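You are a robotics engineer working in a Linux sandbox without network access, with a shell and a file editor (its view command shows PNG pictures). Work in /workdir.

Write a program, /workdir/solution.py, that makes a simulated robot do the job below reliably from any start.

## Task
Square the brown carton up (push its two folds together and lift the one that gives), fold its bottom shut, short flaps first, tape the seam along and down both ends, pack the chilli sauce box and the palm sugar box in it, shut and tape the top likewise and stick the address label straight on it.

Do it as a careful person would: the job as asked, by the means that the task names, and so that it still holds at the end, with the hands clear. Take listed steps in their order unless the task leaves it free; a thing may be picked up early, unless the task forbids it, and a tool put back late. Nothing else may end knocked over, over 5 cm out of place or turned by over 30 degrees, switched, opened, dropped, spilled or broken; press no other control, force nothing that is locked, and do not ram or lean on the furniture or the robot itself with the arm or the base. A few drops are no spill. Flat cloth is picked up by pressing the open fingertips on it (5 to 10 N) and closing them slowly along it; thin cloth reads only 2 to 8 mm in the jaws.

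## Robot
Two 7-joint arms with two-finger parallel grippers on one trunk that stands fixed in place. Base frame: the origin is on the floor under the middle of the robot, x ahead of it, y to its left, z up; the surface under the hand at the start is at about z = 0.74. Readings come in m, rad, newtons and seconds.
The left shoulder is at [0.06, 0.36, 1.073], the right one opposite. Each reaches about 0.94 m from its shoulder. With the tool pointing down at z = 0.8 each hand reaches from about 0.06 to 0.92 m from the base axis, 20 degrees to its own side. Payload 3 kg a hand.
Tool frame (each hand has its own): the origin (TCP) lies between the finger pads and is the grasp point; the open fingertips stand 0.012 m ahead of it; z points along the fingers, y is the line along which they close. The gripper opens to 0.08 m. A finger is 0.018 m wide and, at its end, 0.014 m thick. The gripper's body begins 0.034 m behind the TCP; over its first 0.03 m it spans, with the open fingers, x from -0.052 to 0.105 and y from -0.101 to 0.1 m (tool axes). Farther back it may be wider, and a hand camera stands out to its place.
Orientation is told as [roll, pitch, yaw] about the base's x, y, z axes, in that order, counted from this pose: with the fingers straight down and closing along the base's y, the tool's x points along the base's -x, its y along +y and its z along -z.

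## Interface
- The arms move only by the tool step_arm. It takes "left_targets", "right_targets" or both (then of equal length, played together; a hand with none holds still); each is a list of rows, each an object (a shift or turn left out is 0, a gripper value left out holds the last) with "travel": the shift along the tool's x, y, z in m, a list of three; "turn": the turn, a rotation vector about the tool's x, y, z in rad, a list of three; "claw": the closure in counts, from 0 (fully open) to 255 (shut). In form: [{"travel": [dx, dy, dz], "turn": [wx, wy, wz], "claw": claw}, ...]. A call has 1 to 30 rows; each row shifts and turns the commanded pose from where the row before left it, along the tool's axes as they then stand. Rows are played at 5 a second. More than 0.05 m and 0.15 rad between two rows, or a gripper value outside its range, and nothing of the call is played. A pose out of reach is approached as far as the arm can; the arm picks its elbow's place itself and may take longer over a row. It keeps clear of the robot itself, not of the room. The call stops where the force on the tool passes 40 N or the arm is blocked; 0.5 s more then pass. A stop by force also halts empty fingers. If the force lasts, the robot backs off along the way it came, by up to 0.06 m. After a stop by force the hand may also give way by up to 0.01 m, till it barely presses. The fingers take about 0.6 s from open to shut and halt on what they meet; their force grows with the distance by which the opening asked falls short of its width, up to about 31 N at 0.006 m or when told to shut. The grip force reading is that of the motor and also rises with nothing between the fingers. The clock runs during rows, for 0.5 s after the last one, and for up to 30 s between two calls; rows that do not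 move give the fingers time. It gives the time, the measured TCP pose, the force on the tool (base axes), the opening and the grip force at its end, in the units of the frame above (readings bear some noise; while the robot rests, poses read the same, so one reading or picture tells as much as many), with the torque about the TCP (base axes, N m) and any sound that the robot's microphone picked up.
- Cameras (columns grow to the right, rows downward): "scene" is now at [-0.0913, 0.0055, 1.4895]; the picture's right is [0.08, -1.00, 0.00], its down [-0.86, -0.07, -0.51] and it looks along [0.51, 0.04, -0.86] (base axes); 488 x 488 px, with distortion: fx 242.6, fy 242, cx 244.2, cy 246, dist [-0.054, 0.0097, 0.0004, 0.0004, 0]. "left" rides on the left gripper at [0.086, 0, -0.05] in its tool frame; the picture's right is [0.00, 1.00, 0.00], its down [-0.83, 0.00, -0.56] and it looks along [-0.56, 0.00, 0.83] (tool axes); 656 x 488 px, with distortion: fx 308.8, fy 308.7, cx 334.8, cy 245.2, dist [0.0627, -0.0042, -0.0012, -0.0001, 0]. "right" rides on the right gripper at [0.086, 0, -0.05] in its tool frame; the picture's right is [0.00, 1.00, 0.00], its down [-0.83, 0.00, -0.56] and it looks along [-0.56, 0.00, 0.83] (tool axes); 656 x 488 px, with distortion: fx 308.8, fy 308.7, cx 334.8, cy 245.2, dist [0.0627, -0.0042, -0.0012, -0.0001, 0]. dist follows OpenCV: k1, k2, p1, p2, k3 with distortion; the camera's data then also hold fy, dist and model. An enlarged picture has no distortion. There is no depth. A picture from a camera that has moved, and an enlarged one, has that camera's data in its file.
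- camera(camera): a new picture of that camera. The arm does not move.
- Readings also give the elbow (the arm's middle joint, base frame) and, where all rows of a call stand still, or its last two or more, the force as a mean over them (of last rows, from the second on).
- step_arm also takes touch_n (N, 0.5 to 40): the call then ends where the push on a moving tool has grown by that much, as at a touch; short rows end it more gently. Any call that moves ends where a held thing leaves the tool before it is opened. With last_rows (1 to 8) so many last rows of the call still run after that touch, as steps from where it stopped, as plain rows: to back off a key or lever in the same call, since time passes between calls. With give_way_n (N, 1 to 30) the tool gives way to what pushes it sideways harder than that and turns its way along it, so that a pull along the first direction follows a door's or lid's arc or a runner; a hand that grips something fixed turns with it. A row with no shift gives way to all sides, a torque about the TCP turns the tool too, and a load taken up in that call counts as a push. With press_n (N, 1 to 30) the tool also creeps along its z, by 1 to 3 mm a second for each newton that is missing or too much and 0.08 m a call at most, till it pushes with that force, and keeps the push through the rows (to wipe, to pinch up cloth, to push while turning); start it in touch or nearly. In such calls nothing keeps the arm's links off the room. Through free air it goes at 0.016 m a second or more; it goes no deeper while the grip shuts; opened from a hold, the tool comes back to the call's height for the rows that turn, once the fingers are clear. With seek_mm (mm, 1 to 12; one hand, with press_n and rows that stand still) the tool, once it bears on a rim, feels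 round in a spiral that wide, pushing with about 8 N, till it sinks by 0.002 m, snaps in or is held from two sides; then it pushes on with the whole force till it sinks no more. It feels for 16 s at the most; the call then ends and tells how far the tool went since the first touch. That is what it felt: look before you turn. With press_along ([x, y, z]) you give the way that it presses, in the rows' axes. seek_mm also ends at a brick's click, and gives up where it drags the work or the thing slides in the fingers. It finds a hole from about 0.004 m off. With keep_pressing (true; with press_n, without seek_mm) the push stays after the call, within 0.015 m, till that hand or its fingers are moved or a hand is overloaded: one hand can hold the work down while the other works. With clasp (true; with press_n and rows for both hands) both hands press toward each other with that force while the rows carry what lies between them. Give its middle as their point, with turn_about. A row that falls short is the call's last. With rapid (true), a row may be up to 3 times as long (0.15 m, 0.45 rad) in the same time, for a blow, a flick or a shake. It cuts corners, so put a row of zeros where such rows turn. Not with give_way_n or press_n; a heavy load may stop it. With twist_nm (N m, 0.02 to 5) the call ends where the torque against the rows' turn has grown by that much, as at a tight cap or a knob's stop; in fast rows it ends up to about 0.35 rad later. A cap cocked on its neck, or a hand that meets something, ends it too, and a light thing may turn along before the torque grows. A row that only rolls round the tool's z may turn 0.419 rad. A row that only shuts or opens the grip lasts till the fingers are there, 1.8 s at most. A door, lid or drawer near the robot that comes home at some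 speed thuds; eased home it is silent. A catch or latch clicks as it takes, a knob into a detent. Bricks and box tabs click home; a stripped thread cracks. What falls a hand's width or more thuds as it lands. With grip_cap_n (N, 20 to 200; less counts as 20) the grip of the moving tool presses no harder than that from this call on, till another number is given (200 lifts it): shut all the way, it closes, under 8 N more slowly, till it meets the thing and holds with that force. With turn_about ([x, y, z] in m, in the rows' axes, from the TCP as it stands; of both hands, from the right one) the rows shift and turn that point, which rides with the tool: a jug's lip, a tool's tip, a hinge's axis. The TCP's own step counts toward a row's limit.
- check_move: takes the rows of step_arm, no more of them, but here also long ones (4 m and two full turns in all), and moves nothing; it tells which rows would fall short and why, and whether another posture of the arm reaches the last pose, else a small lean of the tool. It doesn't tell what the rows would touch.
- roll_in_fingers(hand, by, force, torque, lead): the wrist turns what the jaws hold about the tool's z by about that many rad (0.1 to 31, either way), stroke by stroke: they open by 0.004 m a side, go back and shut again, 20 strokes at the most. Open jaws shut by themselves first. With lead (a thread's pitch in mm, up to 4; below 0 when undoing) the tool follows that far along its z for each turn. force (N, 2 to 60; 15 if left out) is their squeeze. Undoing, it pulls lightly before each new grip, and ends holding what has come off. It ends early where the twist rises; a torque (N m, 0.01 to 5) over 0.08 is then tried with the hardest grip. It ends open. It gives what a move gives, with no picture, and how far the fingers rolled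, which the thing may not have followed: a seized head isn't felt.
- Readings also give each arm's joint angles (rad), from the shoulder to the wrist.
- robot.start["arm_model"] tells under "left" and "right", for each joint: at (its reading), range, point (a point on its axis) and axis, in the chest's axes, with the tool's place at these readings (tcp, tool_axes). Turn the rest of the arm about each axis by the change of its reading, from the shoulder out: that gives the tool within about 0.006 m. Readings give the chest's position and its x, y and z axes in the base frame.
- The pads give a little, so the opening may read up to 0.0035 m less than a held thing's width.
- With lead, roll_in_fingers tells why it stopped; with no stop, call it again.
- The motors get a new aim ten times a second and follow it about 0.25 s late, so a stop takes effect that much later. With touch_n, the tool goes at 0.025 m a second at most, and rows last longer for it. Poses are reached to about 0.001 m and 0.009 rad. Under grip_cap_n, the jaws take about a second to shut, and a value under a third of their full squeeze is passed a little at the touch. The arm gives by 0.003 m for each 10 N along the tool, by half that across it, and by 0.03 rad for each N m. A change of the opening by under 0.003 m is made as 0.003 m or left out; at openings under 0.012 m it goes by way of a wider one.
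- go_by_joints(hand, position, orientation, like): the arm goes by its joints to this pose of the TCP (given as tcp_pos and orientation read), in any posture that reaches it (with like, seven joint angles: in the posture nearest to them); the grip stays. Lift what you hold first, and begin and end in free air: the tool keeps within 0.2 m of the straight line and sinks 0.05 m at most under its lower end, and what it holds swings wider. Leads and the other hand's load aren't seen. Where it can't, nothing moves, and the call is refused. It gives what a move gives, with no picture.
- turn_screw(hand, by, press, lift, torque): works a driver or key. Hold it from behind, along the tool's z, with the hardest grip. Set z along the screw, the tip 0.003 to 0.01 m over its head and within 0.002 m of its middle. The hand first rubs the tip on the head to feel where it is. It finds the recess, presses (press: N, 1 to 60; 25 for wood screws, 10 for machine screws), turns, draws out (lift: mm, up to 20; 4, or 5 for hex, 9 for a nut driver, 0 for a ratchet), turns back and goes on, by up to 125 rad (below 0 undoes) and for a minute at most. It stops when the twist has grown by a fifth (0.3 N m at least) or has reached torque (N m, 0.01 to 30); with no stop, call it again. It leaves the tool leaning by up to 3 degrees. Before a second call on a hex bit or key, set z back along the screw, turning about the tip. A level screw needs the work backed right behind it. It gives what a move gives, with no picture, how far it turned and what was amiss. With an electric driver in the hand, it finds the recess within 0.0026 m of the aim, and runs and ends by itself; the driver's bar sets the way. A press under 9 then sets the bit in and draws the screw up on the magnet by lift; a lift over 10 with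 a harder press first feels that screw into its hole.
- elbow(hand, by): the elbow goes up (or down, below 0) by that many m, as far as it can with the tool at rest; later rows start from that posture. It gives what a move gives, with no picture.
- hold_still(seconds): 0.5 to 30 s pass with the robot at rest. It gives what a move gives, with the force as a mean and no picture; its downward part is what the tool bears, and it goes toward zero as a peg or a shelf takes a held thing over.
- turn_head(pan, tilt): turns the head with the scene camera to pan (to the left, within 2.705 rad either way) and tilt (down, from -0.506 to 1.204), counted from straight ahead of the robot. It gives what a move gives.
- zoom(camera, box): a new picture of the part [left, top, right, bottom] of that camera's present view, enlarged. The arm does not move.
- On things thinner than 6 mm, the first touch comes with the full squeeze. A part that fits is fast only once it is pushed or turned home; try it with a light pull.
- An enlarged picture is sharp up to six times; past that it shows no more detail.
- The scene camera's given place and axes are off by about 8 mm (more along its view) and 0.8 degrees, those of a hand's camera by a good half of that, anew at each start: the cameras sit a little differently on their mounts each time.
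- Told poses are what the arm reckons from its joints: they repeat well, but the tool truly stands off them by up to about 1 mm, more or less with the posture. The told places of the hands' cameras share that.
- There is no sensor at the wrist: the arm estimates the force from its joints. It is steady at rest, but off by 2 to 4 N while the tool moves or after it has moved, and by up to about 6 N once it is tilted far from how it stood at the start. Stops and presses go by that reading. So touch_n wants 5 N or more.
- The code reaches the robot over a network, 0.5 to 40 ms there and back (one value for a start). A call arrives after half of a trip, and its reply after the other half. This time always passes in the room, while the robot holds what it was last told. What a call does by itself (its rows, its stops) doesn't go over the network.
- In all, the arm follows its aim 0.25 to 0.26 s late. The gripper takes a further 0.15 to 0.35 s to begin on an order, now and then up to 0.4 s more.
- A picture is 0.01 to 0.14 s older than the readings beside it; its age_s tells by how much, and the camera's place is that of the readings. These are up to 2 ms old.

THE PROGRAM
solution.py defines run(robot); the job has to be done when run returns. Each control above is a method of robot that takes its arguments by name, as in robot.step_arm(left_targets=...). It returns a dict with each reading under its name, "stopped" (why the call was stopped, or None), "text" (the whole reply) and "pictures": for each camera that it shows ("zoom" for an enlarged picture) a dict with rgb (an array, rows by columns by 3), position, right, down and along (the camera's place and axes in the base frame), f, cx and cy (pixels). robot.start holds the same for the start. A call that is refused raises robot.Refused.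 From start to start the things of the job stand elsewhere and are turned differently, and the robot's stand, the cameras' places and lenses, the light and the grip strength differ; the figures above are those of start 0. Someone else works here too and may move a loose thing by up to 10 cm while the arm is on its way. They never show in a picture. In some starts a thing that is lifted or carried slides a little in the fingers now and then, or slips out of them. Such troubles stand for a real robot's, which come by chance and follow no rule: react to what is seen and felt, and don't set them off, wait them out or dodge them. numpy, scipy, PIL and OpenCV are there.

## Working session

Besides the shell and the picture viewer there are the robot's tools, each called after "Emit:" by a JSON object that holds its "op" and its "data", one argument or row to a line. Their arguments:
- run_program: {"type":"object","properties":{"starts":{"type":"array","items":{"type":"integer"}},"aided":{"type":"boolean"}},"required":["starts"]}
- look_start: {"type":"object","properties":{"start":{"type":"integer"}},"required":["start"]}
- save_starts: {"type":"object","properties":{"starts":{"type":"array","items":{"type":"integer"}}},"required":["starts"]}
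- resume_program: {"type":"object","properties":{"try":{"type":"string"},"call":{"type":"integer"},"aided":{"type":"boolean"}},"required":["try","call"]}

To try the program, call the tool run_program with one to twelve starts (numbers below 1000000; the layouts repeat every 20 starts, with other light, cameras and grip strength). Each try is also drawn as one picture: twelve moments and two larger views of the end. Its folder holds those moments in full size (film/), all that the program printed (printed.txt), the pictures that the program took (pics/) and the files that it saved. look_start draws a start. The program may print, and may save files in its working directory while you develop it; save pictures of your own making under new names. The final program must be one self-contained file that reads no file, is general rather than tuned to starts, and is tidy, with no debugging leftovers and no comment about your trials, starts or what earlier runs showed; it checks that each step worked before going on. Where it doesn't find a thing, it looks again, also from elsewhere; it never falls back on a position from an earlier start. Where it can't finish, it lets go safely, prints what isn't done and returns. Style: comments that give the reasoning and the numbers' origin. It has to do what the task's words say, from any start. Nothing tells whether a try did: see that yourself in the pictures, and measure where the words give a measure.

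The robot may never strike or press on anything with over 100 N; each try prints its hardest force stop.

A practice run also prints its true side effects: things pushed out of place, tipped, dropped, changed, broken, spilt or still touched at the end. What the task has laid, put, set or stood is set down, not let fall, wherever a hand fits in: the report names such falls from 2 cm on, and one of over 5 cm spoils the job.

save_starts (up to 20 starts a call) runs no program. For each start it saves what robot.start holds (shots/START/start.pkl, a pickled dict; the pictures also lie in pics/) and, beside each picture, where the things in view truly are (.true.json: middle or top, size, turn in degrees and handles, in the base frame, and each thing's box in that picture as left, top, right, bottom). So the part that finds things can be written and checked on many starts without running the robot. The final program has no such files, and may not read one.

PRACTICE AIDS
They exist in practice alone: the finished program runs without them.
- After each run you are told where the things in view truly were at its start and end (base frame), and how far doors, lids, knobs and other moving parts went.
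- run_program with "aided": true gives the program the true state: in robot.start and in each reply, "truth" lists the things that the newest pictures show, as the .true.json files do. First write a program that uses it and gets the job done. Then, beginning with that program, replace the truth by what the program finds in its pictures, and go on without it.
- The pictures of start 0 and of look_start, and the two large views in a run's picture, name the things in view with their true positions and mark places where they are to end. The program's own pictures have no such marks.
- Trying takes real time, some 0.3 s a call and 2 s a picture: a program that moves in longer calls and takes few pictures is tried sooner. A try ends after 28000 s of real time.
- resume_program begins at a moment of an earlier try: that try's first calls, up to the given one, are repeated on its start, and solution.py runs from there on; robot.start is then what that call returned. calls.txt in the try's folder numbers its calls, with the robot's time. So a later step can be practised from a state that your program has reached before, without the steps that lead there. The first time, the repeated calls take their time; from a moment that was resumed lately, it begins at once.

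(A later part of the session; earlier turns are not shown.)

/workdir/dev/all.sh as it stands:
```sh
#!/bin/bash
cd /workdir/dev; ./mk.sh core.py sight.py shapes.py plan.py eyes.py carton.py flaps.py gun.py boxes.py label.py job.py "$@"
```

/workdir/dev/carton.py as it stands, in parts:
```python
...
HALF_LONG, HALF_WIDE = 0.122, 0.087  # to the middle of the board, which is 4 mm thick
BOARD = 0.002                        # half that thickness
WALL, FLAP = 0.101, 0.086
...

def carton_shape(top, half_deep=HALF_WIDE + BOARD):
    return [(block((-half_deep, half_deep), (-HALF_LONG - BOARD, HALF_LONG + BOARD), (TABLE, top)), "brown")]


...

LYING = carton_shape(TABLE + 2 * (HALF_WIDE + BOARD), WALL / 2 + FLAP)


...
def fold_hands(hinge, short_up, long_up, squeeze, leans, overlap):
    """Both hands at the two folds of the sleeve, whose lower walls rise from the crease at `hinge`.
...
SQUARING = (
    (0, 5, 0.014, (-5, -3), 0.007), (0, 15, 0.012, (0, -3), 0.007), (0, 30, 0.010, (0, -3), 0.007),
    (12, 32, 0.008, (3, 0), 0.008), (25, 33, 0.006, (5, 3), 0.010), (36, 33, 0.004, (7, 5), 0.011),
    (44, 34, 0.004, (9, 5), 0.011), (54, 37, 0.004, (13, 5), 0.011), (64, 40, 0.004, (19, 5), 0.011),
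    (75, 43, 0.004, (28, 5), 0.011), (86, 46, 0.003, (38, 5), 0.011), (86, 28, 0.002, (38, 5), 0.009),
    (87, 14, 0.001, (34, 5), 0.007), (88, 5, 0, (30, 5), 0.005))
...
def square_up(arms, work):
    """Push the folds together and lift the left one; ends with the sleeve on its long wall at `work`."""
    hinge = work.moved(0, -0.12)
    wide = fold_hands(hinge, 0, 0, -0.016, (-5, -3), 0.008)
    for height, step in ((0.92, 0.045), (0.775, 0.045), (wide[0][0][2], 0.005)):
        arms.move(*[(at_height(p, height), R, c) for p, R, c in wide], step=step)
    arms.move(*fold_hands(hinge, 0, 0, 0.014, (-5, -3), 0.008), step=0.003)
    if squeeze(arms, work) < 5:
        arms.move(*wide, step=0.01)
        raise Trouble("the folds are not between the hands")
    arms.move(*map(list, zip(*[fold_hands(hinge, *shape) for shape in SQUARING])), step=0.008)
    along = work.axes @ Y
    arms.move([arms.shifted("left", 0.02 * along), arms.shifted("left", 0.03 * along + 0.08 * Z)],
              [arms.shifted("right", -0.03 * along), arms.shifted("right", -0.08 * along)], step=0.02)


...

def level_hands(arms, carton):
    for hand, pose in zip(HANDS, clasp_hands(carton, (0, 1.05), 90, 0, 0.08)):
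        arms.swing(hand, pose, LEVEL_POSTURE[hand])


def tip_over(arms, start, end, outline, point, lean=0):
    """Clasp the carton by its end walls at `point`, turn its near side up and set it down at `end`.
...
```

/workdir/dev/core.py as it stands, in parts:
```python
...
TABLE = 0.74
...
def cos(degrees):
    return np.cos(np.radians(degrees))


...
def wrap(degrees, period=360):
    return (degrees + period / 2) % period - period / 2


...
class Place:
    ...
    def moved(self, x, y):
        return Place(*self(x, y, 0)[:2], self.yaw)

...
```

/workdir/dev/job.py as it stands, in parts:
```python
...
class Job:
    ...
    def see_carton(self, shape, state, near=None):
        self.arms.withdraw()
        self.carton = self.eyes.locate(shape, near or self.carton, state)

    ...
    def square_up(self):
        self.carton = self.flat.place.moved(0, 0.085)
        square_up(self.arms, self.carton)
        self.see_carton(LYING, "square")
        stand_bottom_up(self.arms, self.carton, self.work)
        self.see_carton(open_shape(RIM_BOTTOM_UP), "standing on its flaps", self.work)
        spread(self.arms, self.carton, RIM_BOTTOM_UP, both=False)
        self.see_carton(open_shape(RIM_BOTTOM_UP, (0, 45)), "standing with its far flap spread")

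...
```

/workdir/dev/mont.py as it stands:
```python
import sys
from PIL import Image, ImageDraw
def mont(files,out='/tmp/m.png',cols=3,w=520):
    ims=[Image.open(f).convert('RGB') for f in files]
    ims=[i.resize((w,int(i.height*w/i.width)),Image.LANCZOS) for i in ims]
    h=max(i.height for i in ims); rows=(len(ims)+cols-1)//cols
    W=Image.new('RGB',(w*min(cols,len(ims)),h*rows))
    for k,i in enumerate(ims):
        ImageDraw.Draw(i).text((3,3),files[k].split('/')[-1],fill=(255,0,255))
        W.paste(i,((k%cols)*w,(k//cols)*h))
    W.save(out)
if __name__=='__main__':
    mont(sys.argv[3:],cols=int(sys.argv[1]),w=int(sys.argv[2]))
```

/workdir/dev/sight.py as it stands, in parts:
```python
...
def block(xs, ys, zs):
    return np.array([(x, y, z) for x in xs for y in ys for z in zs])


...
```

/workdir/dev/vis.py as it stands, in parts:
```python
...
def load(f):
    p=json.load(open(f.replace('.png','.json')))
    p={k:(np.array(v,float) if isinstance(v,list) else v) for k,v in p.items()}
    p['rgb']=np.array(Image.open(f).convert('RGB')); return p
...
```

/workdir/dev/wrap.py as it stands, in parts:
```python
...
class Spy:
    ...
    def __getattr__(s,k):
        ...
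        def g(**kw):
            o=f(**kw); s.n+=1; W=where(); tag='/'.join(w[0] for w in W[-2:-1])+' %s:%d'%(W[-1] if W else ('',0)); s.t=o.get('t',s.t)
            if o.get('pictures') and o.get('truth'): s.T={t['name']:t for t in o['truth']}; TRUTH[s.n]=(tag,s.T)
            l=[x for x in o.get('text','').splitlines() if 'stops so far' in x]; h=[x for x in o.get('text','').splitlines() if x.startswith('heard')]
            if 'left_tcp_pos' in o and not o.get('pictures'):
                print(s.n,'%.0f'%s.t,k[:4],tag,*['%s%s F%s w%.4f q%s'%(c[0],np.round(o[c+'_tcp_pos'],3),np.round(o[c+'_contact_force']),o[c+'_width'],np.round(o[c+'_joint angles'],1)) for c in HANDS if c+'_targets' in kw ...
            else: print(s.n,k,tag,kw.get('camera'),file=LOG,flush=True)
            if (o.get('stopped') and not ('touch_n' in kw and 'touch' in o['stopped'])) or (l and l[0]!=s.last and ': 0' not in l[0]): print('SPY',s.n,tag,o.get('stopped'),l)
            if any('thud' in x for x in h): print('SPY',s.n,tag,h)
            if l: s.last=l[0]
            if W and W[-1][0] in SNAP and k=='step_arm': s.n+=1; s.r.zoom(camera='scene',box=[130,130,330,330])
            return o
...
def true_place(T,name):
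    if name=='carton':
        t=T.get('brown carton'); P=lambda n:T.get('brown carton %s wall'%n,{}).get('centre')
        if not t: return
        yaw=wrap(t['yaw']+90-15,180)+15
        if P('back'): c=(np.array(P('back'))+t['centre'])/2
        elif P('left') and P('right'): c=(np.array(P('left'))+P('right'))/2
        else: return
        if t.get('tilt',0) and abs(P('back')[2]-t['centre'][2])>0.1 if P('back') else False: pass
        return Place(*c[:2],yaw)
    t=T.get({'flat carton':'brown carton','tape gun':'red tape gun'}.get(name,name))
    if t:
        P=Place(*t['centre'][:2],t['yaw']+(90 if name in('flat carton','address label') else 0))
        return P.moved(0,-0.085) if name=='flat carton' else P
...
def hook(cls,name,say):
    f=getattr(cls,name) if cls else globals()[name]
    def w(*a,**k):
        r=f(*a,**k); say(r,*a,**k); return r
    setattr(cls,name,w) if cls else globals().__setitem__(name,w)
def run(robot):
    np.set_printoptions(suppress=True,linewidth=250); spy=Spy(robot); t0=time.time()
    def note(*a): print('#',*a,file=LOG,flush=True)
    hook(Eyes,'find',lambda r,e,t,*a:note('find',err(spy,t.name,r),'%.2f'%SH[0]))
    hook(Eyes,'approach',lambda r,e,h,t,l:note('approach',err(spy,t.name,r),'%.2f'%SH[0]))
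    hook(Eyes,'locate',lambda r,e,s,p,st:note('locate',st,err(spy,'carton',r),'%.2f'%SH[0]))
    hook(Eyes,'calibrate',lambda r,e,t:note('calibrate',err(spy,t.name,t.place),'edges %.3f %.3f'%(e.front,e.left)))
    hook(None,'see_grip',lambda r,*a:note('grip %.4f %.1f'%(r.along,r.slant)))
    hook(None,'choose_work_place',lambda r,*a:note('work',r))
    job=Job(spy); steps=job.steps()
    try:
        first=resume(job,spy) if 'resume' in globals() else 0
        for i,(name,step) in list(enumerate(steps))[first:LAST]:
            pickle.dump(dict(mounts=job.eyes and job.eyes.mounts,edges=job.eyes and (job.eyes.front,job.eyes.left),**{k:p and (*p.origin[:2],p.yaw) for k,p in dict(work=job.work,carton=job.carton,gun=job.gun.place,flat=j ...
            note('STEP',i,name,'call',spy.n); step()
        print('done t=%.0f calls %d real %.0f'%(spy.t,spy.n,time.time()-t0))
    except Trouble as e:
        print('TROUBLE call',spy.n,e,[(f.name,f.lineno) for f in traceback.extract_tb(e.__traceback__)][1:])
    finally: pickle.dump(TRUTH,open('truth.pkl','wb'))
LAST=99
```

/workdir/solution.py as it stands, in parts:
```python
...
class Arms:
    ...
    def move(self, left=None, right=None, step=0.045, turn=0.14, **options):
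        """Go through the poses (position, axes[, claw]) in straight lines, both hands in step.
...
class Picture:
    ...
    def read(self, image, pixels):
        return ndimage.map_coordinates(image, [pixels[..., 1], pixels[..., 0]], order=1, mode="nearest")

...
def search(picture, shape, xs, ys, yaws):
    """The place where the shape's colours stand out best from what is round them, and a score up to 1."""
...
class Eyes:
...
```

View /tmp/m.png

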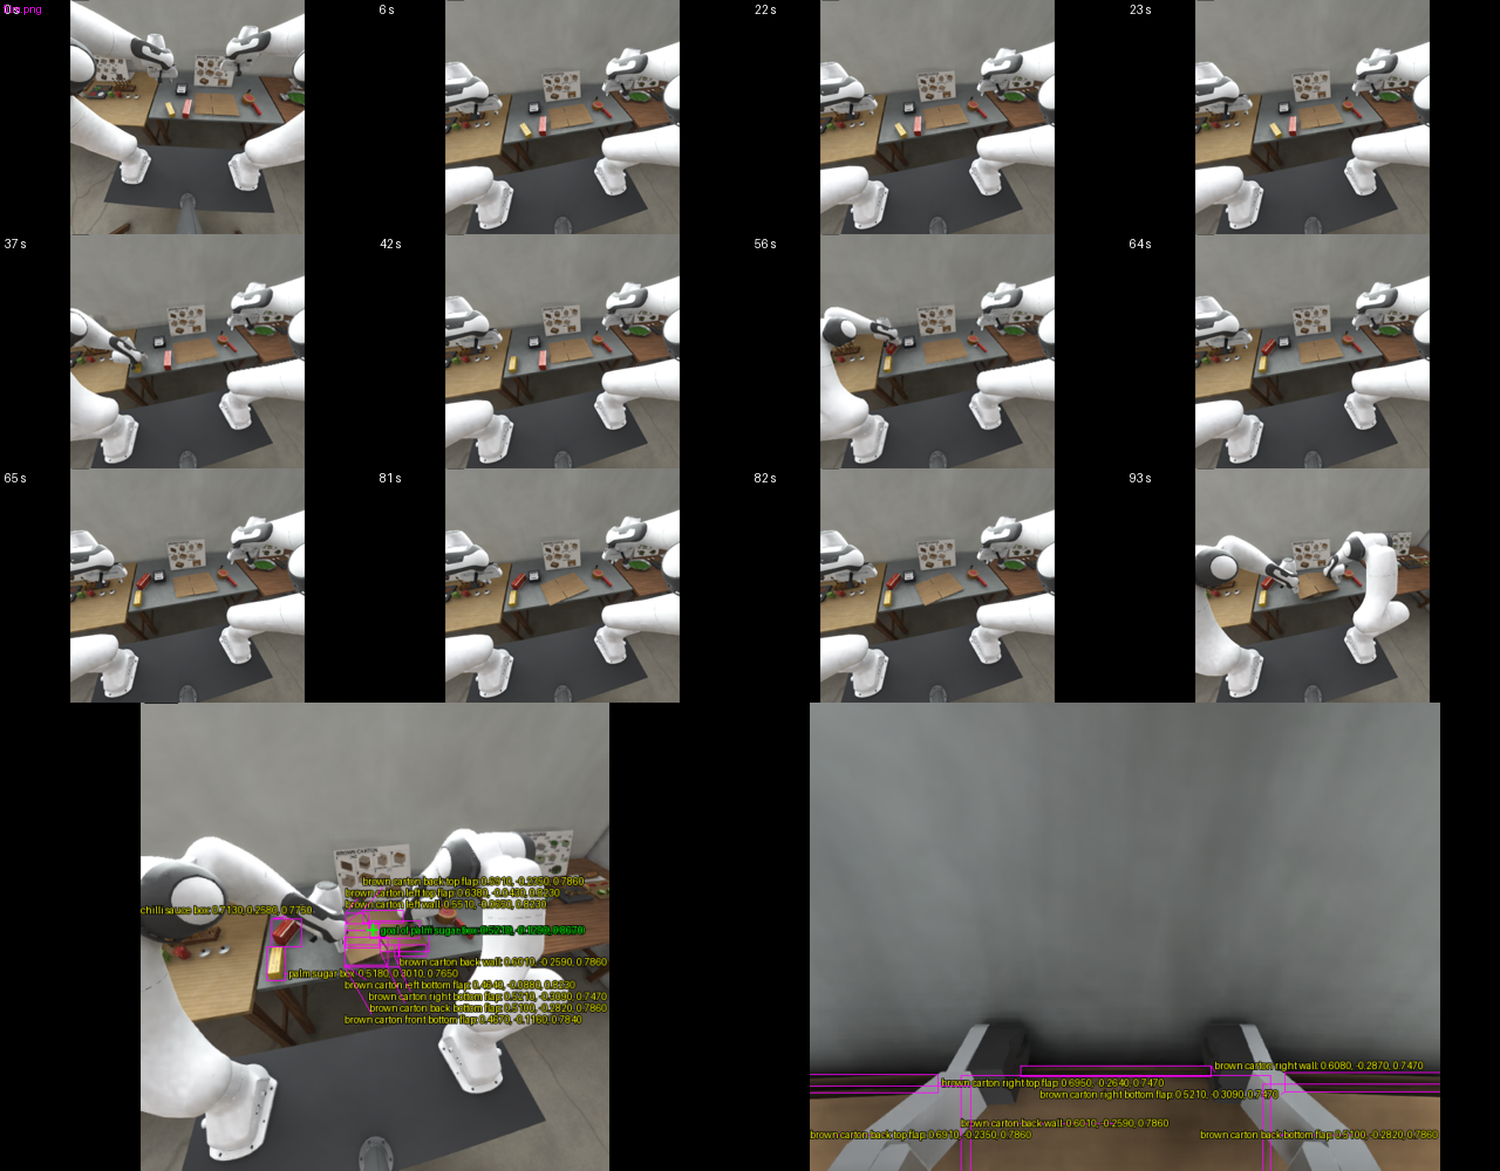

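```bash
cd /workdir/runs; sed -n 3,24p 040_start21/printed.txt | cut -c1-200; sed -n '/^def fold_hands/,/^def clasp/p' 040_start21/solution.py | head -60; ls | head -45 | tr '\n' ' '
```

```text
squeezed l:[0.55  0.084 0.754] F[-3.2 16.4  3.4] w0.06 r:[ 0.609 -0.338  0.755] F[  3.4 -13.8   1.6] w0.06
[0, 5] l:[0.55  0.084 0.773] F[ 0.3 13.  -2.1] w0.06 r:[ 0.609 -0.338  0.754] F[  3.5 -13.6   1.3] w0.06
[0, 15] l:[0.551 0.079 0.805] F[-0.2 13.4 -1.1] w0.06 r:[ 0.61  -0.339  0.754] F[  2.6 -13.6   1.1] w0.06
[0, 30] l:[0.555 0.057 0.864] F[-2.1 13.1  2.7] w0.06 r:[ 0.609 -0.342  0.754] F[  3.  -12.    1.4] w0.06
[12, 32] l:[0.556 0.053 0.871] F[-3.2 12.1  2.8] w0.06 r:[ 0.609 -0.337  0.788] F[  1.7 -10.3   2.5] w0.06
[25, 33] l:[0.555 0.052 0.873] F[-0.3 11.6  5.4] w0.06 r:[ 0.608 -0.325  0.823] F[ 0.9 -7.7  2.5] w0.06
[36, 33] l:[0.555 0.052 0.872] F[-0.3 11.3  6.4] w0.06 r:[ 0.606 -0.312  0.844] F[  0.9 -15.3   7.9] w0.06
 lewa=65 [0.572, -0.06, 0.801] -82.0 30
[44, 34] l:[0.556 0.049 0.878] F[0.8 9.1 4.6] w0.06 r:[ 0.604 -0.295  0.865] F[ 1.4 -9.7  7.1] w0.06
[54, 37] l:[0.533 0.021 0.887] F[ 2.2  6.  -0.3] w0.06 r:[ 0.595 -0.288  0.883] F[ 1.7 -3.6  2. ] w0.0598
[64, 40] l:[ 0.511 -0.009  0.895] F[ 2.2  2.  -2.2] w0.06 r:[ 0.583 -0.279  0.897] F[ 0.5 -2.1  0.2] w0.06
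 lewa=106 [0.54, -0.114, 0.815] -75.0 37
[75, 43] l:[ 0.513 -0.018  0.9  ] F[ 0.3  1.5 -2.2] w0.06 r:[ 0.575 -0.25   0.906] F[ 0.8 -3.2  0.8] w0.06
[86, 46] l:[ 0.515 -0.025  0.909] F[-1.7  4.8 -1.8] w0.06 r:[ 0.567 -0.22   0.913] F[ 0.9 -4.7  1.2] w0.06
 lewa=135 [0.543, -0.126, 0.823] -75.0 43
[86, 28] l:[0.503 0.018 0.85 ] F[-0.5 -1.6 -2.4] w0.06 r:[ 0.567 -0.22   0.914] F[ 0.2 -0.7  0.3] w0.06
 lewa=116 [0.538, -0.107, 0.79] -75.0 24
[87, 14] l:[0.497 0.042 0.801] F[-0.5 -1.  -1.4] w0.06 r:[ 0.567 -0.218  0.918] F[ 0.5 -2.   0. ] w0.06
[88, 5] l:[0.495 0.049 0.766] F[ 0.1 -1.4  0.1] w0.06 r:[ 0.566 -0.216  0.92 ] F[ 0.7 -1.  -0.4] w0.06
squared lewa=71 [0.537, -0.102, 0.742] -75.0 0
left q [-0.51  0.53  0.97  2.56  0.02 -0.05 -1.02] elbow [0.27 0.4  1.32]
right q [ 0.13  0.18 -0.02  2.27  0.13  0.71 -1.83] elbow [ 0.2  -0.34  1.37]
def fold_hands(hinge, short_up, long_up, squeeze, leans, overlap, lift=0.0):
    """Both hands at the two folds of the sleeve, whose lower walls rise from the crease at `hinge`.

    Each fold bears on the inner side of a pair of fingers, `overlap` above their tips.
    """
    long_out, short_out = rot(X, long_up) @ -Z, rot(X, -short_up) @ -Z
    crease = (TABLE + lift + 2 * BOARD * cos(min(short_up, long_up))) * Z
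    folds = (crease + 0.24 * rot(X, long_up) @ Y, crease - 0.17 * rot(X, -short_up) @ Y)
    across = unit(folds[0] - folds[1])
    poses = []
    for side, fold, lean in zip((1, -1), folds, leans):
        R = leaning(side * Y, lean)
        # The creases lie on the board's inner face; the finger meets the outer edge of one of the two walls.
        edge = fold + 2 * BOARD * max(side * long_out, -side * short_out, key=lambda out: out @ R[:, 0])
        p = edge - side * across * squeeze / 2 - R @ (-0.009, 0, TIP - overlap)
        p[2] = max(p[2], TABLE + 0.0015 + TIP * cos(lean) + 0.009 * abs(sin(lean)))
        poses += hinge.way([(p, R, claw(0.06))])
    return poses


# Rise of the short and the long wall (deg), squeeze (m), the hands' leans (deg), overlap (m), lift (m) and
# share of the way to the work place.  Once the left fold is up, the two folds are kept level, so that the
# push runs square to the fingers.  The creases spring back, so they are bent on to 132 degrees (they lock
# at 135) before the long wall is laid down.  The left hand leans just enough to clear the wall above it.
SQUARING = (
    (0, 5, 0.014, (-5, -3), 0.007, 0, 0), (0, 15, 0.012, (0, -3), 0.007, 0, 0), (0, 30, 0.010, (0, -3), 0.007, 0, 0),
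    (12, 32, 0.008, (3, 0), 0.008, 0, 0), (25, 33, 0.006, (5, 3), 0.010, 0, 0), (36, 33, 0.004, (7, 5), 0.011, 0, 0),
    (44, 34, 0.004, (9, 5), 0.011, 0.003, 0), (54, 37, 0.004, (13, 5), 0.011, 0.003, 0.5),
    (64, 40, 0.004, (19, 5), 0.011, 0.003, 1), (75, 43, 0.004, (28, 5), 0.011, 0, 1), (86, 46, 0.003, (38, 5), 0.011, 0, 1),
    (86, 28, 0.002, (38, 5), 0.009, 0, 1), (87, 14, 0.001, (34, 5), 0.007, 0, 1), (88, 5, 0, (30, 5), 0.005, 0, 1))


def square_up(arms, hinge, work):
    """Push the folds together and lift the left one; ends with the sleeve on its long wall at `work`."""
    wide = fold_hands(hinge, 0, 0, -0.016, (-5, -3), 0.008)
    for height, step in ((0.92, 0.045), (0.775, 0.045), (wide[0][0][2], 0.005)):
        arms.move(*[(at_height(p, height), R, c) for p, R, c in wide], step=step)
    arms.move(*fold_hands(hinge, 0, 0, 0.014, (-5, -3), 0.008), step=0.003); show(arms,'squeezed')
    end = work(0, -0.12, 0)
    for *shape, share in SQUARING:
        spot = hinge.origin + share * (end - hinge.origin)
        arms.move(*fold_hands(Place(*spot[:2], hinge.yaw + share * (work.yaw - hinge.yaw)), *shape), step=0.01)
        show(arms,shape[:2])
        if shape[0] in (36,64,86): pk(arms)
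    along = work.axes @ Y
    arms.move([arms.shifted("left", 0.02 * along), arms.shifted("left", 0.03 * along + 0.08 * Z)],
              [arms.shifted("right", -0.03 * along), arms.shifted("right", -0.08 * along)], step=0.02)


def clasp_hands(place, point, roll, lean, gap):
002_start4 003_start4 004_start4 005_start4 006_start3 007_start17 008_start17 009_start17 010_start17 011_start17 012_start17 013_start17 014_start17 015_start1 016_start1 017_start1 018_start1 019_start1 020_start1 021_start1 022_start1 023_start1 024_start1 025_start1 026_start1 027_start1 028_start1 029_start1 029_start2 029_start3 029_start4 029_start5 029_start6 030_start21 031_start21 032_start21 033_start21 034_start21 035_start21 036_start21 037_start21 038_start21 039_start21 040_start21 041_start21 
```

```bash
cd /workdir/dev; cat > res.py <<'E'
"""res.py RUN STEP [LAST] [extra.py] -> builds solution.py for resuming; prints the call"""
import sys,pickle,glob,re,subprocess,numpy as np
run=glob.glob('/workdir/runs/%03d_start%s'%(int(sys.argv[1].split(':')[0]),(sys.argv[1].split(':')+['*'])[1]))[0]; i=int(sys.argv[2]); last=int(sys.argv[3]) if len(sys.argv)>3 else 99
S=pickle.load(open(run+'/state%d.pkl'%i,'rb')); tr=open(run+'/trace.txt').read()
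call=int(re.search(r'# STEP %d .* call (\d+)'%i,tr).group(1))
src='''LAST=%d
def resume(job,spy):
    spy.n=%d
    job.eyes=e=Eyes(spy,job.arms); e.front,e.left=%r
    for k,v in %r.items(): e.mounts[k][:]=v
'''%(last,call,tuple(map(float,S['edges'])),{k:v.tolist() for k,v in S['mounts'].items()})
for k,t in(('work','job.work'),('carton','job.carton'),('gun','job.gun.place'),('flat','job.flat.place')):
    if S[k]: src+='    %s=Place%r\n'%(t,tuple(map(float,S[k])))
src+='    return %d\n'%i
open('/tmp/res.py','w').write(src); subprocess.run(['/workdir/dev/all.sh','wrap.py','/tmp/res.py']+sys.argv[4:]); print(run.split('/')[-1],call)
E
sed -i "s/not ('touch_n' in kw and 'touch' in o\['stopped'\])/not ('touch_n' in kw and 'as much as was asked' in o['stopped'])/" wrap.py
python3 - <<'E'
s=open('/workdir/dev/carton.py').read()
s=s.replace('''    arms.move(*map(list, zip(*[fold_hands(hinge, *shape) for shape in SQUARING])), step=0.008)
''','''    for shape in SQUARING:
        arms.move(*fold_hands(hinge, *shape), step=0.01)
''')
open('/workdir/dev/carton.py','w').write(s)
E
python3 res.py 77 1; tail -2 ../runs/077_start24/calls.txt
```

```text
1322 /workdir/solution.py
077_start24 91
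95 90.2 s step_arm
96 93.3 s step_arm
```

Emit:
{"op": "resume_program", "data": {
  "try": "077_start24",
  "call": 91,
  "aided": true
}}

```text
start 24: the program ran to its end; ended at 122 s after 26 calls; force stops 0; side effects: none; picture: runs/078_start24/film.png
truly, at the start (base frame, m): brown carton middle [0.605, -0.145, 0.742], turned -90.0 degrees; chilli sauce box middle [0.504, 0.037, 0.775], turned -7.0 degrees; brown carton inside top [0.56, -0.145, 0.828], turned -90.0 degrees; palm sugar box middle [0.49, 0.192, 0.765], turned -154.0 degrees; address label middle [0.725, 0.105, 0.815], turned -90.0 degrees; brown carton back wall middle [0.605, -0.315, 0.752], turned to 178.0 degrees (shut 90.0, open 0.0); brown carton back top flap middle [0.699, -0.315, 0.752], turned to 0.0 degrees (shut 90.0, open 0.0); brown carton back bottom flap middle [0.511, -0.315, 0.752], turned to 0.0 degrees (shut 90.0, open 0.0); label feeder middle [0.751, 0.105, 0.777], turned -90.0 degrees; brown carton left wall middle [0.605, -0.11, 0.749], turned to 2.0 degrees (shut 90.0, open 0.0); brown carton front top flap middle [0.699, -0.145, 0.742], turned to 0.0 degrees (shut 90.0, open 0.0); brown carton front bottom flap middle [0.511, -0.145, 0.742], turned to 0.0 degrees (shut 90.0, open 0.0); brown carton left top flap middle [0.695, -0.11, 0.749], turned to 0.0 degrees (shut 90.0, open 0.0); brown carton left bottom flap middle [0.515, -0.11, 0.749], turned to 0.0 degrees (shut 90.0, open 0.0); red tape gun middle [0.624, -0.571, 0.769], turned 10.0 degrees; leaflet middle [0.964, -0.23, 0.873], turned -90.0 degrees
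truly, at the end (base frame, m): brown carton middle [0.559, -0.109, 0.742], turned -75.0 degrees; chilli sauce box middle [0.713, 0.258, 0.775], turned -30.0 degrees; palm sugar box middle [0.518, 0.301, 0.765], turned -180.0 degrees; address label middle [0.725, 0.105, 0.815], turned -90.0 degrees; brown carton right bottom flap middle [0.51, -0.277, 0.823], turned to 0.1 degrees (shut 90.0, open 0.0); brown carton back bottom flap middle [0.482, -0.188, 0.905], turned to 0.0 degrees (shut 90.0, open 0.0); red tape gun middle [0.624, -0.571, 0.769], turned 10.0 degrees; brown carton right wall middle [0.597, -0.254, 0.823], turned to 70.2 degrees (shut 90.0, open 0.0); brown carton back wall middle [0.573, -0.164, 0.905], turned to 109.8 degrees (shut 90.0, open 0.0); brown carton right top flap middle [0.684, -0.231, 0.823], turned to 0.1 degrees (shut 90.0, open 0.0); brown carton left wall middle [0.535, -0.019, 0.824], turned to 70.2 degrees (shut 90.0, open 0.0)
truly, parts that move: brown carton back wall turns from 90 (shut) to 0 (open) degrees: 178 at the start, 45 to 178 on the way, 109.8 at the end; brown carton back top flap turns from 90 (shut) to 0 (open) degrees: 0 at the start, 0 to 0 on the way, 0 at the end; brown carton back bottom flap turns from 90 (shut) to 0 (open) degrees: 0 at the start, 0 to 0 on the way, 0 at the end; brown carton left wall turns from 90 (shut) to 0 (open) degrees: 2 at the start, 2 to 135 on the way, 70.2 at the end; brown carton front top flap turns from 90 (shut) to 0 (open) degrees: 0 at the start, 0 to 0.1 on the way, 0.1 at the end; brown carton front bottom flap turns from 90 (shut) to 0 (open) degrees: 0 at the start, 0 to 0.1 on the way, 0.1 at the end; brown carton left top flap turns from 90 (shut) to 0 (open) degrees: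 0 at the start, 0 to 0 on the way, 0 at the end; brown carton left bottom flap turns from 90 (shut) to 0 (open) degrees: 0 at the start, 0 to 0 on the way, 0 at the end
TROUBLE call 117 the carton is not square [('square_up', 1182), ('see_carton', 1146), ('w', 1288), ('locate', 624)]
```

```bash
cd /workdir/runs/078_start24; grep step trace.txt | sed 's/ q\[[^]]*\]//g; s/ w0[.0-9]*//g' | cut -c1-200; rm -f /tmp/m.png; python3 ../../dev/mont.py 1 600 $(ls pics/*zoom.png | tail -1)
```

```text
94 86 step  square_up:706 l[0.52  0.048 0.919] F[ 0.  1. -0.] r[ 0.634 -0.381  0.919] F[ 1. -0. -2.] 
95 88 step  square_up:706 l[0.52  0.049 0.774] F[ 0.  1. -0.] r[ 0.634 -0.381  0.774] F[0. 0. 0.] 
96 90 step  square_up:706 l[0.52  0.049 0.754] F[-1.  0.  1.] r[ 0.633 -0.381  0.755] F[-2. -1. -1.] 
97 91 step  square_up:707 l[0.523 0.04  0.754] F[-3. 17.  5.] r[ 0.631 -0.373  0.755] F[  4. -14.  -2.] 
98 92 step  square_up:712 l[0.524 0.04  0.772] F[-2. 14. -2.] r[ 0.631 -0.373  0.754] F[  2. -13.  -3.] 
99 94 step  square_up:712 l[0.525 0.034 0.805] F[-3. 16.  1.] r[ 0.631 -0.375  0.754] F[  4. -13.  -3.] 
100 96 step  square_up:712 l[0.531 0.013 0.864] F[-3. 15.  4.] r[ 0.632 -0.377  0.755] F[  2. -15.  -2.] 
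101 97 step  square_up:712 l[0.531 0.009 0.871] F[-4. 13.  4.] r[ 0.631 -0.372  0.788] F[  1. -10.  -2.] 
102 98 step  square_up:712 l[0.532 0.008 0.872] F[-3. 17.  7.] r[ 0.628 -0.361  0.822] F[ 0. -8.  2.] 
103 99 step  square_up:712 l[0.532 0.008 0.871] F[-4. 15.  6.] r[ 0.625 -0.348  0.845] F[  2. -14.   5.] 
104 100 step  square_up:712 l[0.533 0.006 0.875] F[-3. 11.  5.] r[ 0.621 -0.331  0.862] F[ 3. -8.  4.] 
105 102 step  square_up:712 l[ 0.535 -0.003  0.883] F[-1.  7.  2.] r[ 0.614 -0.307  0.879] F[-1. -3.  0.] 
106 103 step  square_up:712 l[ 0.536 -0.012  0.892] F[-0.  4.  0.] r[ 0.607 -0.282  0.894] F[-1. -4. -0.] 
107 104 step  square_up:712 l[ 0.539 -0.021  0.9  ] F[-0.  4.  1.] r[ 0.6   -0.253  0.906] F[ 0. -4. -2.] 
108 105 step  square_up:712 l[ 0.541 -0.028  0.908] F[-2.  6.  3.] r[ 0.592 -0.224  0.912] F[ 2. -7. -2.] 
109 107 step  square_up:712 l[0.529 0.015 0.85 ] F[-1.  1.  2.] r[ 0.592 -0.224  0.914] F[ 1. -2. -3.] 
110 109 step  square_up:712 l[0.523 0.038 0.8  ] F[-1.  1.  1.] r[ 0.592 -0.222  0.917] F[ 1. -1.  1.] 
111 110 step  square_up:712 l[0.521 0.046 0.766] F[1. 0. 2.] r[ 0.591 -0.219  0.919] F[-0. -1. -1.] 
112 112 step  square_up:714 l[0.514 0.076 0.846] F[0. 1. 0.] r[ 0.612 -0.296  0.92 ] F[ 0.  0. -1.] 
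113 114 step see_carton withdraw:217 l[0.513 0.076 1.049] F[ 0. -0.  0.] 
115 119 step see_carton withdraw:217 r[ 0.611 -0.297  1.049] F[ 1.  0. -0.] 
```

View /tmp/m.png

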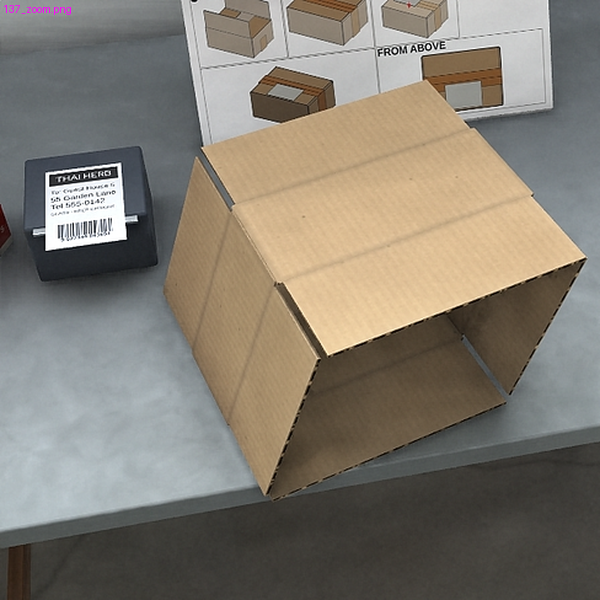

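```bash
cd /workdir/runs; sed -n '/^def job/,$p' 040_start21/solution.py | head -30; sed -n '25,$p' 040_start21/printed.txt | cut -c1-200; grep -h "lewa\|carton" 04[1-8]_start21/printed.txt 066_start21/printed.txt 071_start21/printed.txt | cut -c1-150 | tail -42
```

```text
def job(robot):
    a=Arms(robot); a.move(*REST.values()); T=T_all(a)
    work=Place(0.53,-0.08,15)
    move_box(a,see_box(T,'chilli sauce box'),0.81,Place(0.52,0.425,0))
    square_up(a,see_flat(T),work); pk(a,'squared'); joints(a,'left'); joints(a,'right')
    tip_over(a,work,work,(WALL/2+FLAP,0.178),(0,0.875),(90,180),(0,0))
    c=see_standing(a); print(c)
    a.move([a.shifted('left',work.axes@(0,0.05,0.2)),(work(0,0.2,1.12),work.axes@down(0))],[a.shifted('right',work.axes@(0,-0.05,0.2)),(work(0,-0.2,1.12),work.axes@down(0))])
    spread(a,c,RIM_BOTTOM_UP,[1]); c=see_standing(a); print(c)
    shut_flaps(a,c,RIM_BOTTOM_UP)


clasp l:[0.496 0.05  0.875] F[-2.2  9.2  1.3] w0.0451 r:[ 0.565 -0.213  0.875] F[  3.  -13.2  -1.1] w0.0451
turned l:[0.54  0.062 0.89 ] F[-3.5  9.7  0. ] w0.0451 r:[ 0.609 -0.201  0.891] F[  4.3 -13.2  -0.6] w0.0451
air lewa=90 [0.445, -0.104, 0.882] -75.0 89
down l:[0.54  0.062 0.876] F[-2.9  9.2  5. ] w0.0451 r:[ 0.61  -0.201  0.878] F[  4.  -13.1   3.7] w0.0449
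carton lewa=90 [0.445, -0.103, 0.876] -75.0 90
(0.5290, -0.0805, 15.0 deg)
hold l:[0.498 0.038 1.021] F[-0.1  0.8  7.9] w0.06 r:[ 0.58  -0.081  1.079] F[ 0.1 -1.1  2.1] w0.0
TROUBLE stopped in row 17 (right hand): the force on the tool passed its limit at 44 N (the readings are from after the stop); the commanded pose is now the measured one
 babo=-43 lebo=89 lewa=89 ribo=88 [0.44, -0.089, 0.876] -74.0 90
 babo=-43 frbo=36 lebo=88 lewa=89 ribo=88 [0.441, -0.086, 0.876] -74.0 90
 babo=-43 frbo=86 lebo=90 lewa=88 ribo=89 [0.44, -0.086, 0.876] -73.0 90
 frbo=87 lebo=90 lewa=88 ribo=90 [0.436, -0.085, 0.877] -75.0 90
 babo=87 frbo=88 lebo=90 lewa=88 ribo=90 [0.437, -0.085, 0.876] -75.0 90
 babo=89 frbo=89 lebo=90 lewa=88 ribo=90 [0.437, -0.085, 0.876] -75.0 90
carton lewa=90 [0.445, -0.103, 0.876] -75.0 90
 babo=-88 frbo=-3 lewa=86 [0.452, -0.101, 0.877] -72.0 90
carton babo=-43 lewa=88 [0.444, -0.103, 0.876] -74.0 90
 babo=-43 lebo=30 lewa=89 ribo=31 [0.442, -0.099, 0.876] -74.0 90
 babo=-43 lebo=90 lewa=89 ribo=89 [0.442, -0.098, 0.876] -74.0 90
 babo=-43 frbo=34 lebo=89 lewa=89 ribo=89 [0.445, -0.096, 0.876] -74.0 90
 babo=-43 frbo=85 lebo=90 lewa=88 ribo=89 [0.444, -0.096, 0.877] -73.0 90
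 frbo=86 lebo=90 lewa=88 ribo=89 [0.441, -0.094, 0.877] -75.0 90
 babo=87 frbo=88 lebo=90 lewa=88 ribo=90 [0.44, -0.093, 0.876] -76.0 90
 babo=88 frbo=88 lebo=90 lewa=88 ribo=90 [0.441, -0.093, 0.876] -76.0 90
carton babo=88 frbo=88 lebo=90 lewa=88 ribo=90 [0.441, -0.093, 0.876] -76.0 90
carton lewa=88 [0.446, -0.104, 0.792] 104.0 90
carton (0.5312, -0.0862, 14.0 deg) [array([-0.0003, -0.1162]), array([0.0007, 0.1278])]
 babo=90 bato=-88 frto=-88 lebo=90 lewa=88 ribo=90 [0.45, -0.103, 0.792] 104.0 90
 babo=90 bato=-43 frbo=90 frto=-43 lebo=90 lewa=88 ribo=90 [0.45, -0.103, 0.792] 104.0 90
carton frto=-43 lewa=88 [0.45, -0.103, 0.792] 104.0 90
carton (0.5352, -0.0852, 14.0 deg) [array([-0.0003, -0.1162]), array([0.0007, 0.1278])]
 babo=90 bato=-43 frbo=90 frto=-43 lebo=90 lewa=88 ribo=90 [0.45, -0.104, 0.792] 104.0 90
carton frto=-43 lewa=88 [0.451, -0.103, 0.792] 104.0 90
carton (0.5363, -0.0853, 14.0 deg) [array([-0.0013, -0.1158]), array([0.0007, 0.128 ])]
 babo=90 bato=-43 frbo=90 frto=-67 lebo=90 lewa=88 ribo=90 [0.451, -0.103, 0.792] 104.0 90
carton frto=-43 lewa=88 [0.451, -0.103, 0.792] 104.0 90
carton (0.5363, -0.0853, 14.0 deg) [array([-0.0013, -0.1158]), array([0.0007, 0.128 ])]
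carton frto=-43 lewa=88 [0.451, -0.103, 0.792] 104.0 90
carton (0.5345, -0.0795, 14.0 deg)
 bato=-43 frbo=90 frto=-43 lebo=90 leto=30 lewa=88 ribo=90 rito=29 [0.451, -0.103, 0.792] 104.0 90
 bato=-43 frbo=90 frto=-43 leto=89 lewa=88 ribo=90 rito=89 [0.451, -0.103, 0.792] 104.0 90
 bato=-43 frbo=90 frto=33 leto=90 lewa=88 ribo=90 rito=90 [0.455, -0.104, 0.792] 103.0 90
 bato=-43 frto=85 leto=90 lewa=88 ribo=90 rito=89 [0.455, -0.104, 0.792] 103.0 90
 frto=86 leto=90 lewa=88 ribo=90 rito=89 [0.455, -0.104, 0.792] 103.0 90
 bato=87 frto=87 leto=90 lewa=88 ribo=90 rito=90 [0.455, -0.104, 0.792] 103.0 90
 bato=88 frbo=90 frto=88 leto=90 lewa=88 ribo=90 rito=90 [0.455, -0.104, 0.792] 103.0 90
carton bato=88 frbo=90 frto=88 leto=90 lewa=88 ribo=90 rito=90 [0.455, -0.104, 0.792] 103.0 90
carton (0.5390, -0.0815, 13.0 deg)
carton leto=90 lewa=88 rito=90 [0.455, -0.104, 0.792] 103.0 90
carton (0.5390, -0.0815, 13.0 deg)
```

```bash
cd /workdir/dev; python3 - <<'E'
s=open('/workdir/dev/carton.py').read()
s=s.replace('''LYING = carton_shape(TABLE + 2 * (HALF_WIDE + BOARD), WALL / 2 + FLAP)
''','''# Let go after squaring, the sleeve springs back to 70 degrees; the clasp for turning it then sets it square for good.
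LYING = [(np.vstack([block((-0.137, 0.137), np.array([-0.124, 0.124]) - up * 0.17 * cos(70), (TABLE + up * 0.168,)) for up in (0, 1)]), "brown")]
''')
s=s.replace("def carton_shape(top, half_deep=HALF_WIDE + BOARD):\n    return [(block((-half_deep, half_deep), (-HALF_LONG - BOARD, HALF_LONG + BOARD), (TABLE, top)), \"brown\")]",
"""def carton_shape(top):
    corners = block((-HALF_WIDE - BOARD, HALF_WIDE + BOARD), (-HALF_LONG - BOARD, HALF_LONG + BOARD), (TABLE, top))
    return [(corners, "brown")]""")
s=s.replace("        arms.move(*fold_hands(hinge, *shape), step=0.01)","        arms.move(*fold_hands(hinge, *shape), step=0.006)  # slowly, since the creases resist a quick bend")
s=s.replace('''    level_hands(arms, carton)
    tip_over(arms, carton, work, (WALL / 2''','''    carton = carton.moved(0, -0.035)  # it leans to the right
    level_hands(arms, carton)
    tip_over(arms, carton, work, (WALL / 2''')
open('/workdir/dev/carton.py','w').write(s)
s=open('/workdir/dev/job.py').read()
s=s.replace('''self.see_carton(LYING, "square")''','''self.see_carton(LYING, "opened", self.carton.moved(0, -0.025))''')
open('/workdir/dev/job.py','w').write(s)
s=open('/workdir/dev/wrap.py').read()
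s=s.replace('''        if P('back'): c=''','''        if t['centre'][2]<0.75: c=t['centre']
        elif P('back'): c=''').replace('''        if t.get('tilt',0) and abs(P('back')[2]-t['centre'][2])>0.1 if P('back') else False: pass
''','')
s=s.replace('''    hook(Eyes,'locate',''','''    _loc=Eyes.locate
    def loc(e,s,p,st):
        try: return _loc(e,s,p,st)
        except Trouble:
            Q=true_place(spy.T,'carton'); print('LOCATE FAILED',spy.n,st,'%.2f'%SH[0],Q)
            if not Q: raise
            return Q
    Eyes.locate=loc
    hook(Eyes,'locate',''')
open('/workdir/dev/wrap.py','w').write(s)
E
python3 res.py 77 1
```

```text
1333 /workdir/solution.py
077_start24 91
```

Emit:
{"op": "resume_program", "data": {
  "try": "077_start24",
  "call": 91,
  "aided": true
}}

```text
start 24: the program ran to its end; ended at 193 s after 54 calls; force stops 0; side effects: kit carton left bottom is still touched; kit carton right bottom is still touched; kit carton front bottom is still touched; picture: runs/079_start24/film.png
truly, at the start (base frame, m): brown carton middle [0.605, -0.145, 0.742], turned -90.0 degrees; chilli sauce box middle [0.504, 0.037, 0.775], turned -7.0 degrees; brown carton inside top [0.56, -0.145, 0.828], turned -90.0 degrees; palm sugar box middle [0.49, 0.192, 0.765], turned -154.0 degrees; address label middle [0.725, 0.105, 0.815], turned -90.0 degrees; brown carton back wall middle [0.605, -0.315, 0.752], turned to 178.0 degrees (shut 90.0, open 0.0); brown carton back top flap middle [0.699, -0.315, 0.752], turned to 0.0 degrees (shut 90.0, open 0.0); brown carton back bottom flap middle [0.511, -0.315, 0.752], turned to 0.0 degrees (shut 90.0, open 0.0); label feeder middle [0.751, 0.105, 0.777], turned -90.0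 degrees; brown carton left wall middle [0.605, -0.11, 0.749], turned to 2.0 degrees (shut 90.0, open 0.0); brown carton front top flap middle [0.699, -0.145, 0.742], turned to 0.0 degrees (shut 90.0, open 0.0); brown carton front bottom flap middle [0.511, -0.145, 0.742], turned to 0.0 degrees (shut 90.0, open 0.0); brown carton left top flap middle [0.695, -0.11, 0.749], turned to 0.0 degrees (shut 90.0, open 0.0); brown carton left bottom flap middle [0.515, -0.11, 0.749], turned to 0.0 degrees (shut 90.0, open 0.0); red tape gun middle [0.624, -0.571, 0.769], turned 10.0 degrees; leaflet middle [0.964, -0.23, 0.873], turned -90.0 degrees
truly, at the end (base frame, m): brown carton middle [0.467, -0.101, 0.876], turned -75.0 degrees; chilli sauce box middle [0.713, 0.258, 0.775], turned -30.0 degrees; brown carton inside top [0.551, -0.079, 0.921], turned -75.0 degrees; palm sugar box middle [0.518, 0.301, 0.765], turned -180.0 degrees; address label middle [0.725, 0.105, 0.815], turned -90.0 degrees; brown carton front bottom flap middle [0.476, -0.099, 0.969], turned to 13.1 degrees (shut 90.0, open 0.0); brown carton back wall middle [0.636, -0.06, 0.876], turned to 91.5 degrees (shut 90.0, open 0.0); brown carton back bottom flap middle [0.664, -0.053, 0.959], turned to -43.1 degrees (shut 90.0, open 0.0); brown carton right bottom flap middle [0.572, -0.156, 0.924], turned to 89.0 degrees (shut 90.0, open 0.0); brown carton left bottom flap middle [0.53, -0.005, 0.924], turned to 89.0 degrees (shut 90.0, open 0.0); brown carton right wall middle [0.583, -0.198, 0.876], turned to 88.5 degrees (shut 90.0, open 0.0); brown carton left wall middle [0.52, 0.037, 0.876], turned to 88.5 degrees (shut 90.0, open 0.0); brown carton back top flap middle [0.635, -0.06,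 0.783], turned to 1.3 degrees (shut 90.0, open 0.0); brown carton right top flap middle [0.583, -0.198, 0.787], turned to 0.1 degrees (shut 90.0, open 0.0); brown carton front top flap middle [0.467, -0.101, 0.783], turned to -0.3 degrees (shut 90.0, open 0.0); brown carton left top flap middle [0.52, 0.037, 0.787], turned to 0.0 degrees (shut 90.0, open 0.0)
truly, parts that move: brown carton back wall turns from 90 (shut) to 0 (open) degrees: 178 at the start, 45 to 178 on the way, 91.5 at the end; brown carton back top flap turns from 90 (shut) to 0 (open) degrees: 0 at the start, -0.2 to 1.3 on the way, 1.3 at the end; brown carton back bottom flap turns from 90 (shut) to 0 (open) degrees: 0 at the start, -88.5 to 0 on the way, -43.1 at the end; brown carton left wall turns from 90 (shut) to 0 (open) degrees: 2 at the start, 2 to 135 on the way, 88.5 at the end; brown carton front top flap turns from 90 (shut) to 0 (open) degrees: 0 at the start, -0.3 to 0.5 on the way, -0.3 at the end; brown carton front bottom flap turns from 90 (shut) to 0 (open) degrees: 0 at the start, -1.8 to 13.1 on the way, 13.1 at the end; brown carton left top flap turns from 90 (shut) to 0 (open) degrees: 0 at the start, 0 to 0 on the way, 0 at the end; brown carton left bottom flap turns from 90 (shut) to 0 (open) degrees: 0 at the start, 0 to 89.7 on the way, 89 at the end
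TROUBLE call 145 left hand out of reach, approached as far as the arm can: row 8 (row 8: the arm would meet the other arm; short by 0.007 m and 0.0 rad) [('<lambda>', 1138), ('shut', 1192), ('shut_flaps', 868), ('go', 195), ('move', 162), ('take', 177)]
```

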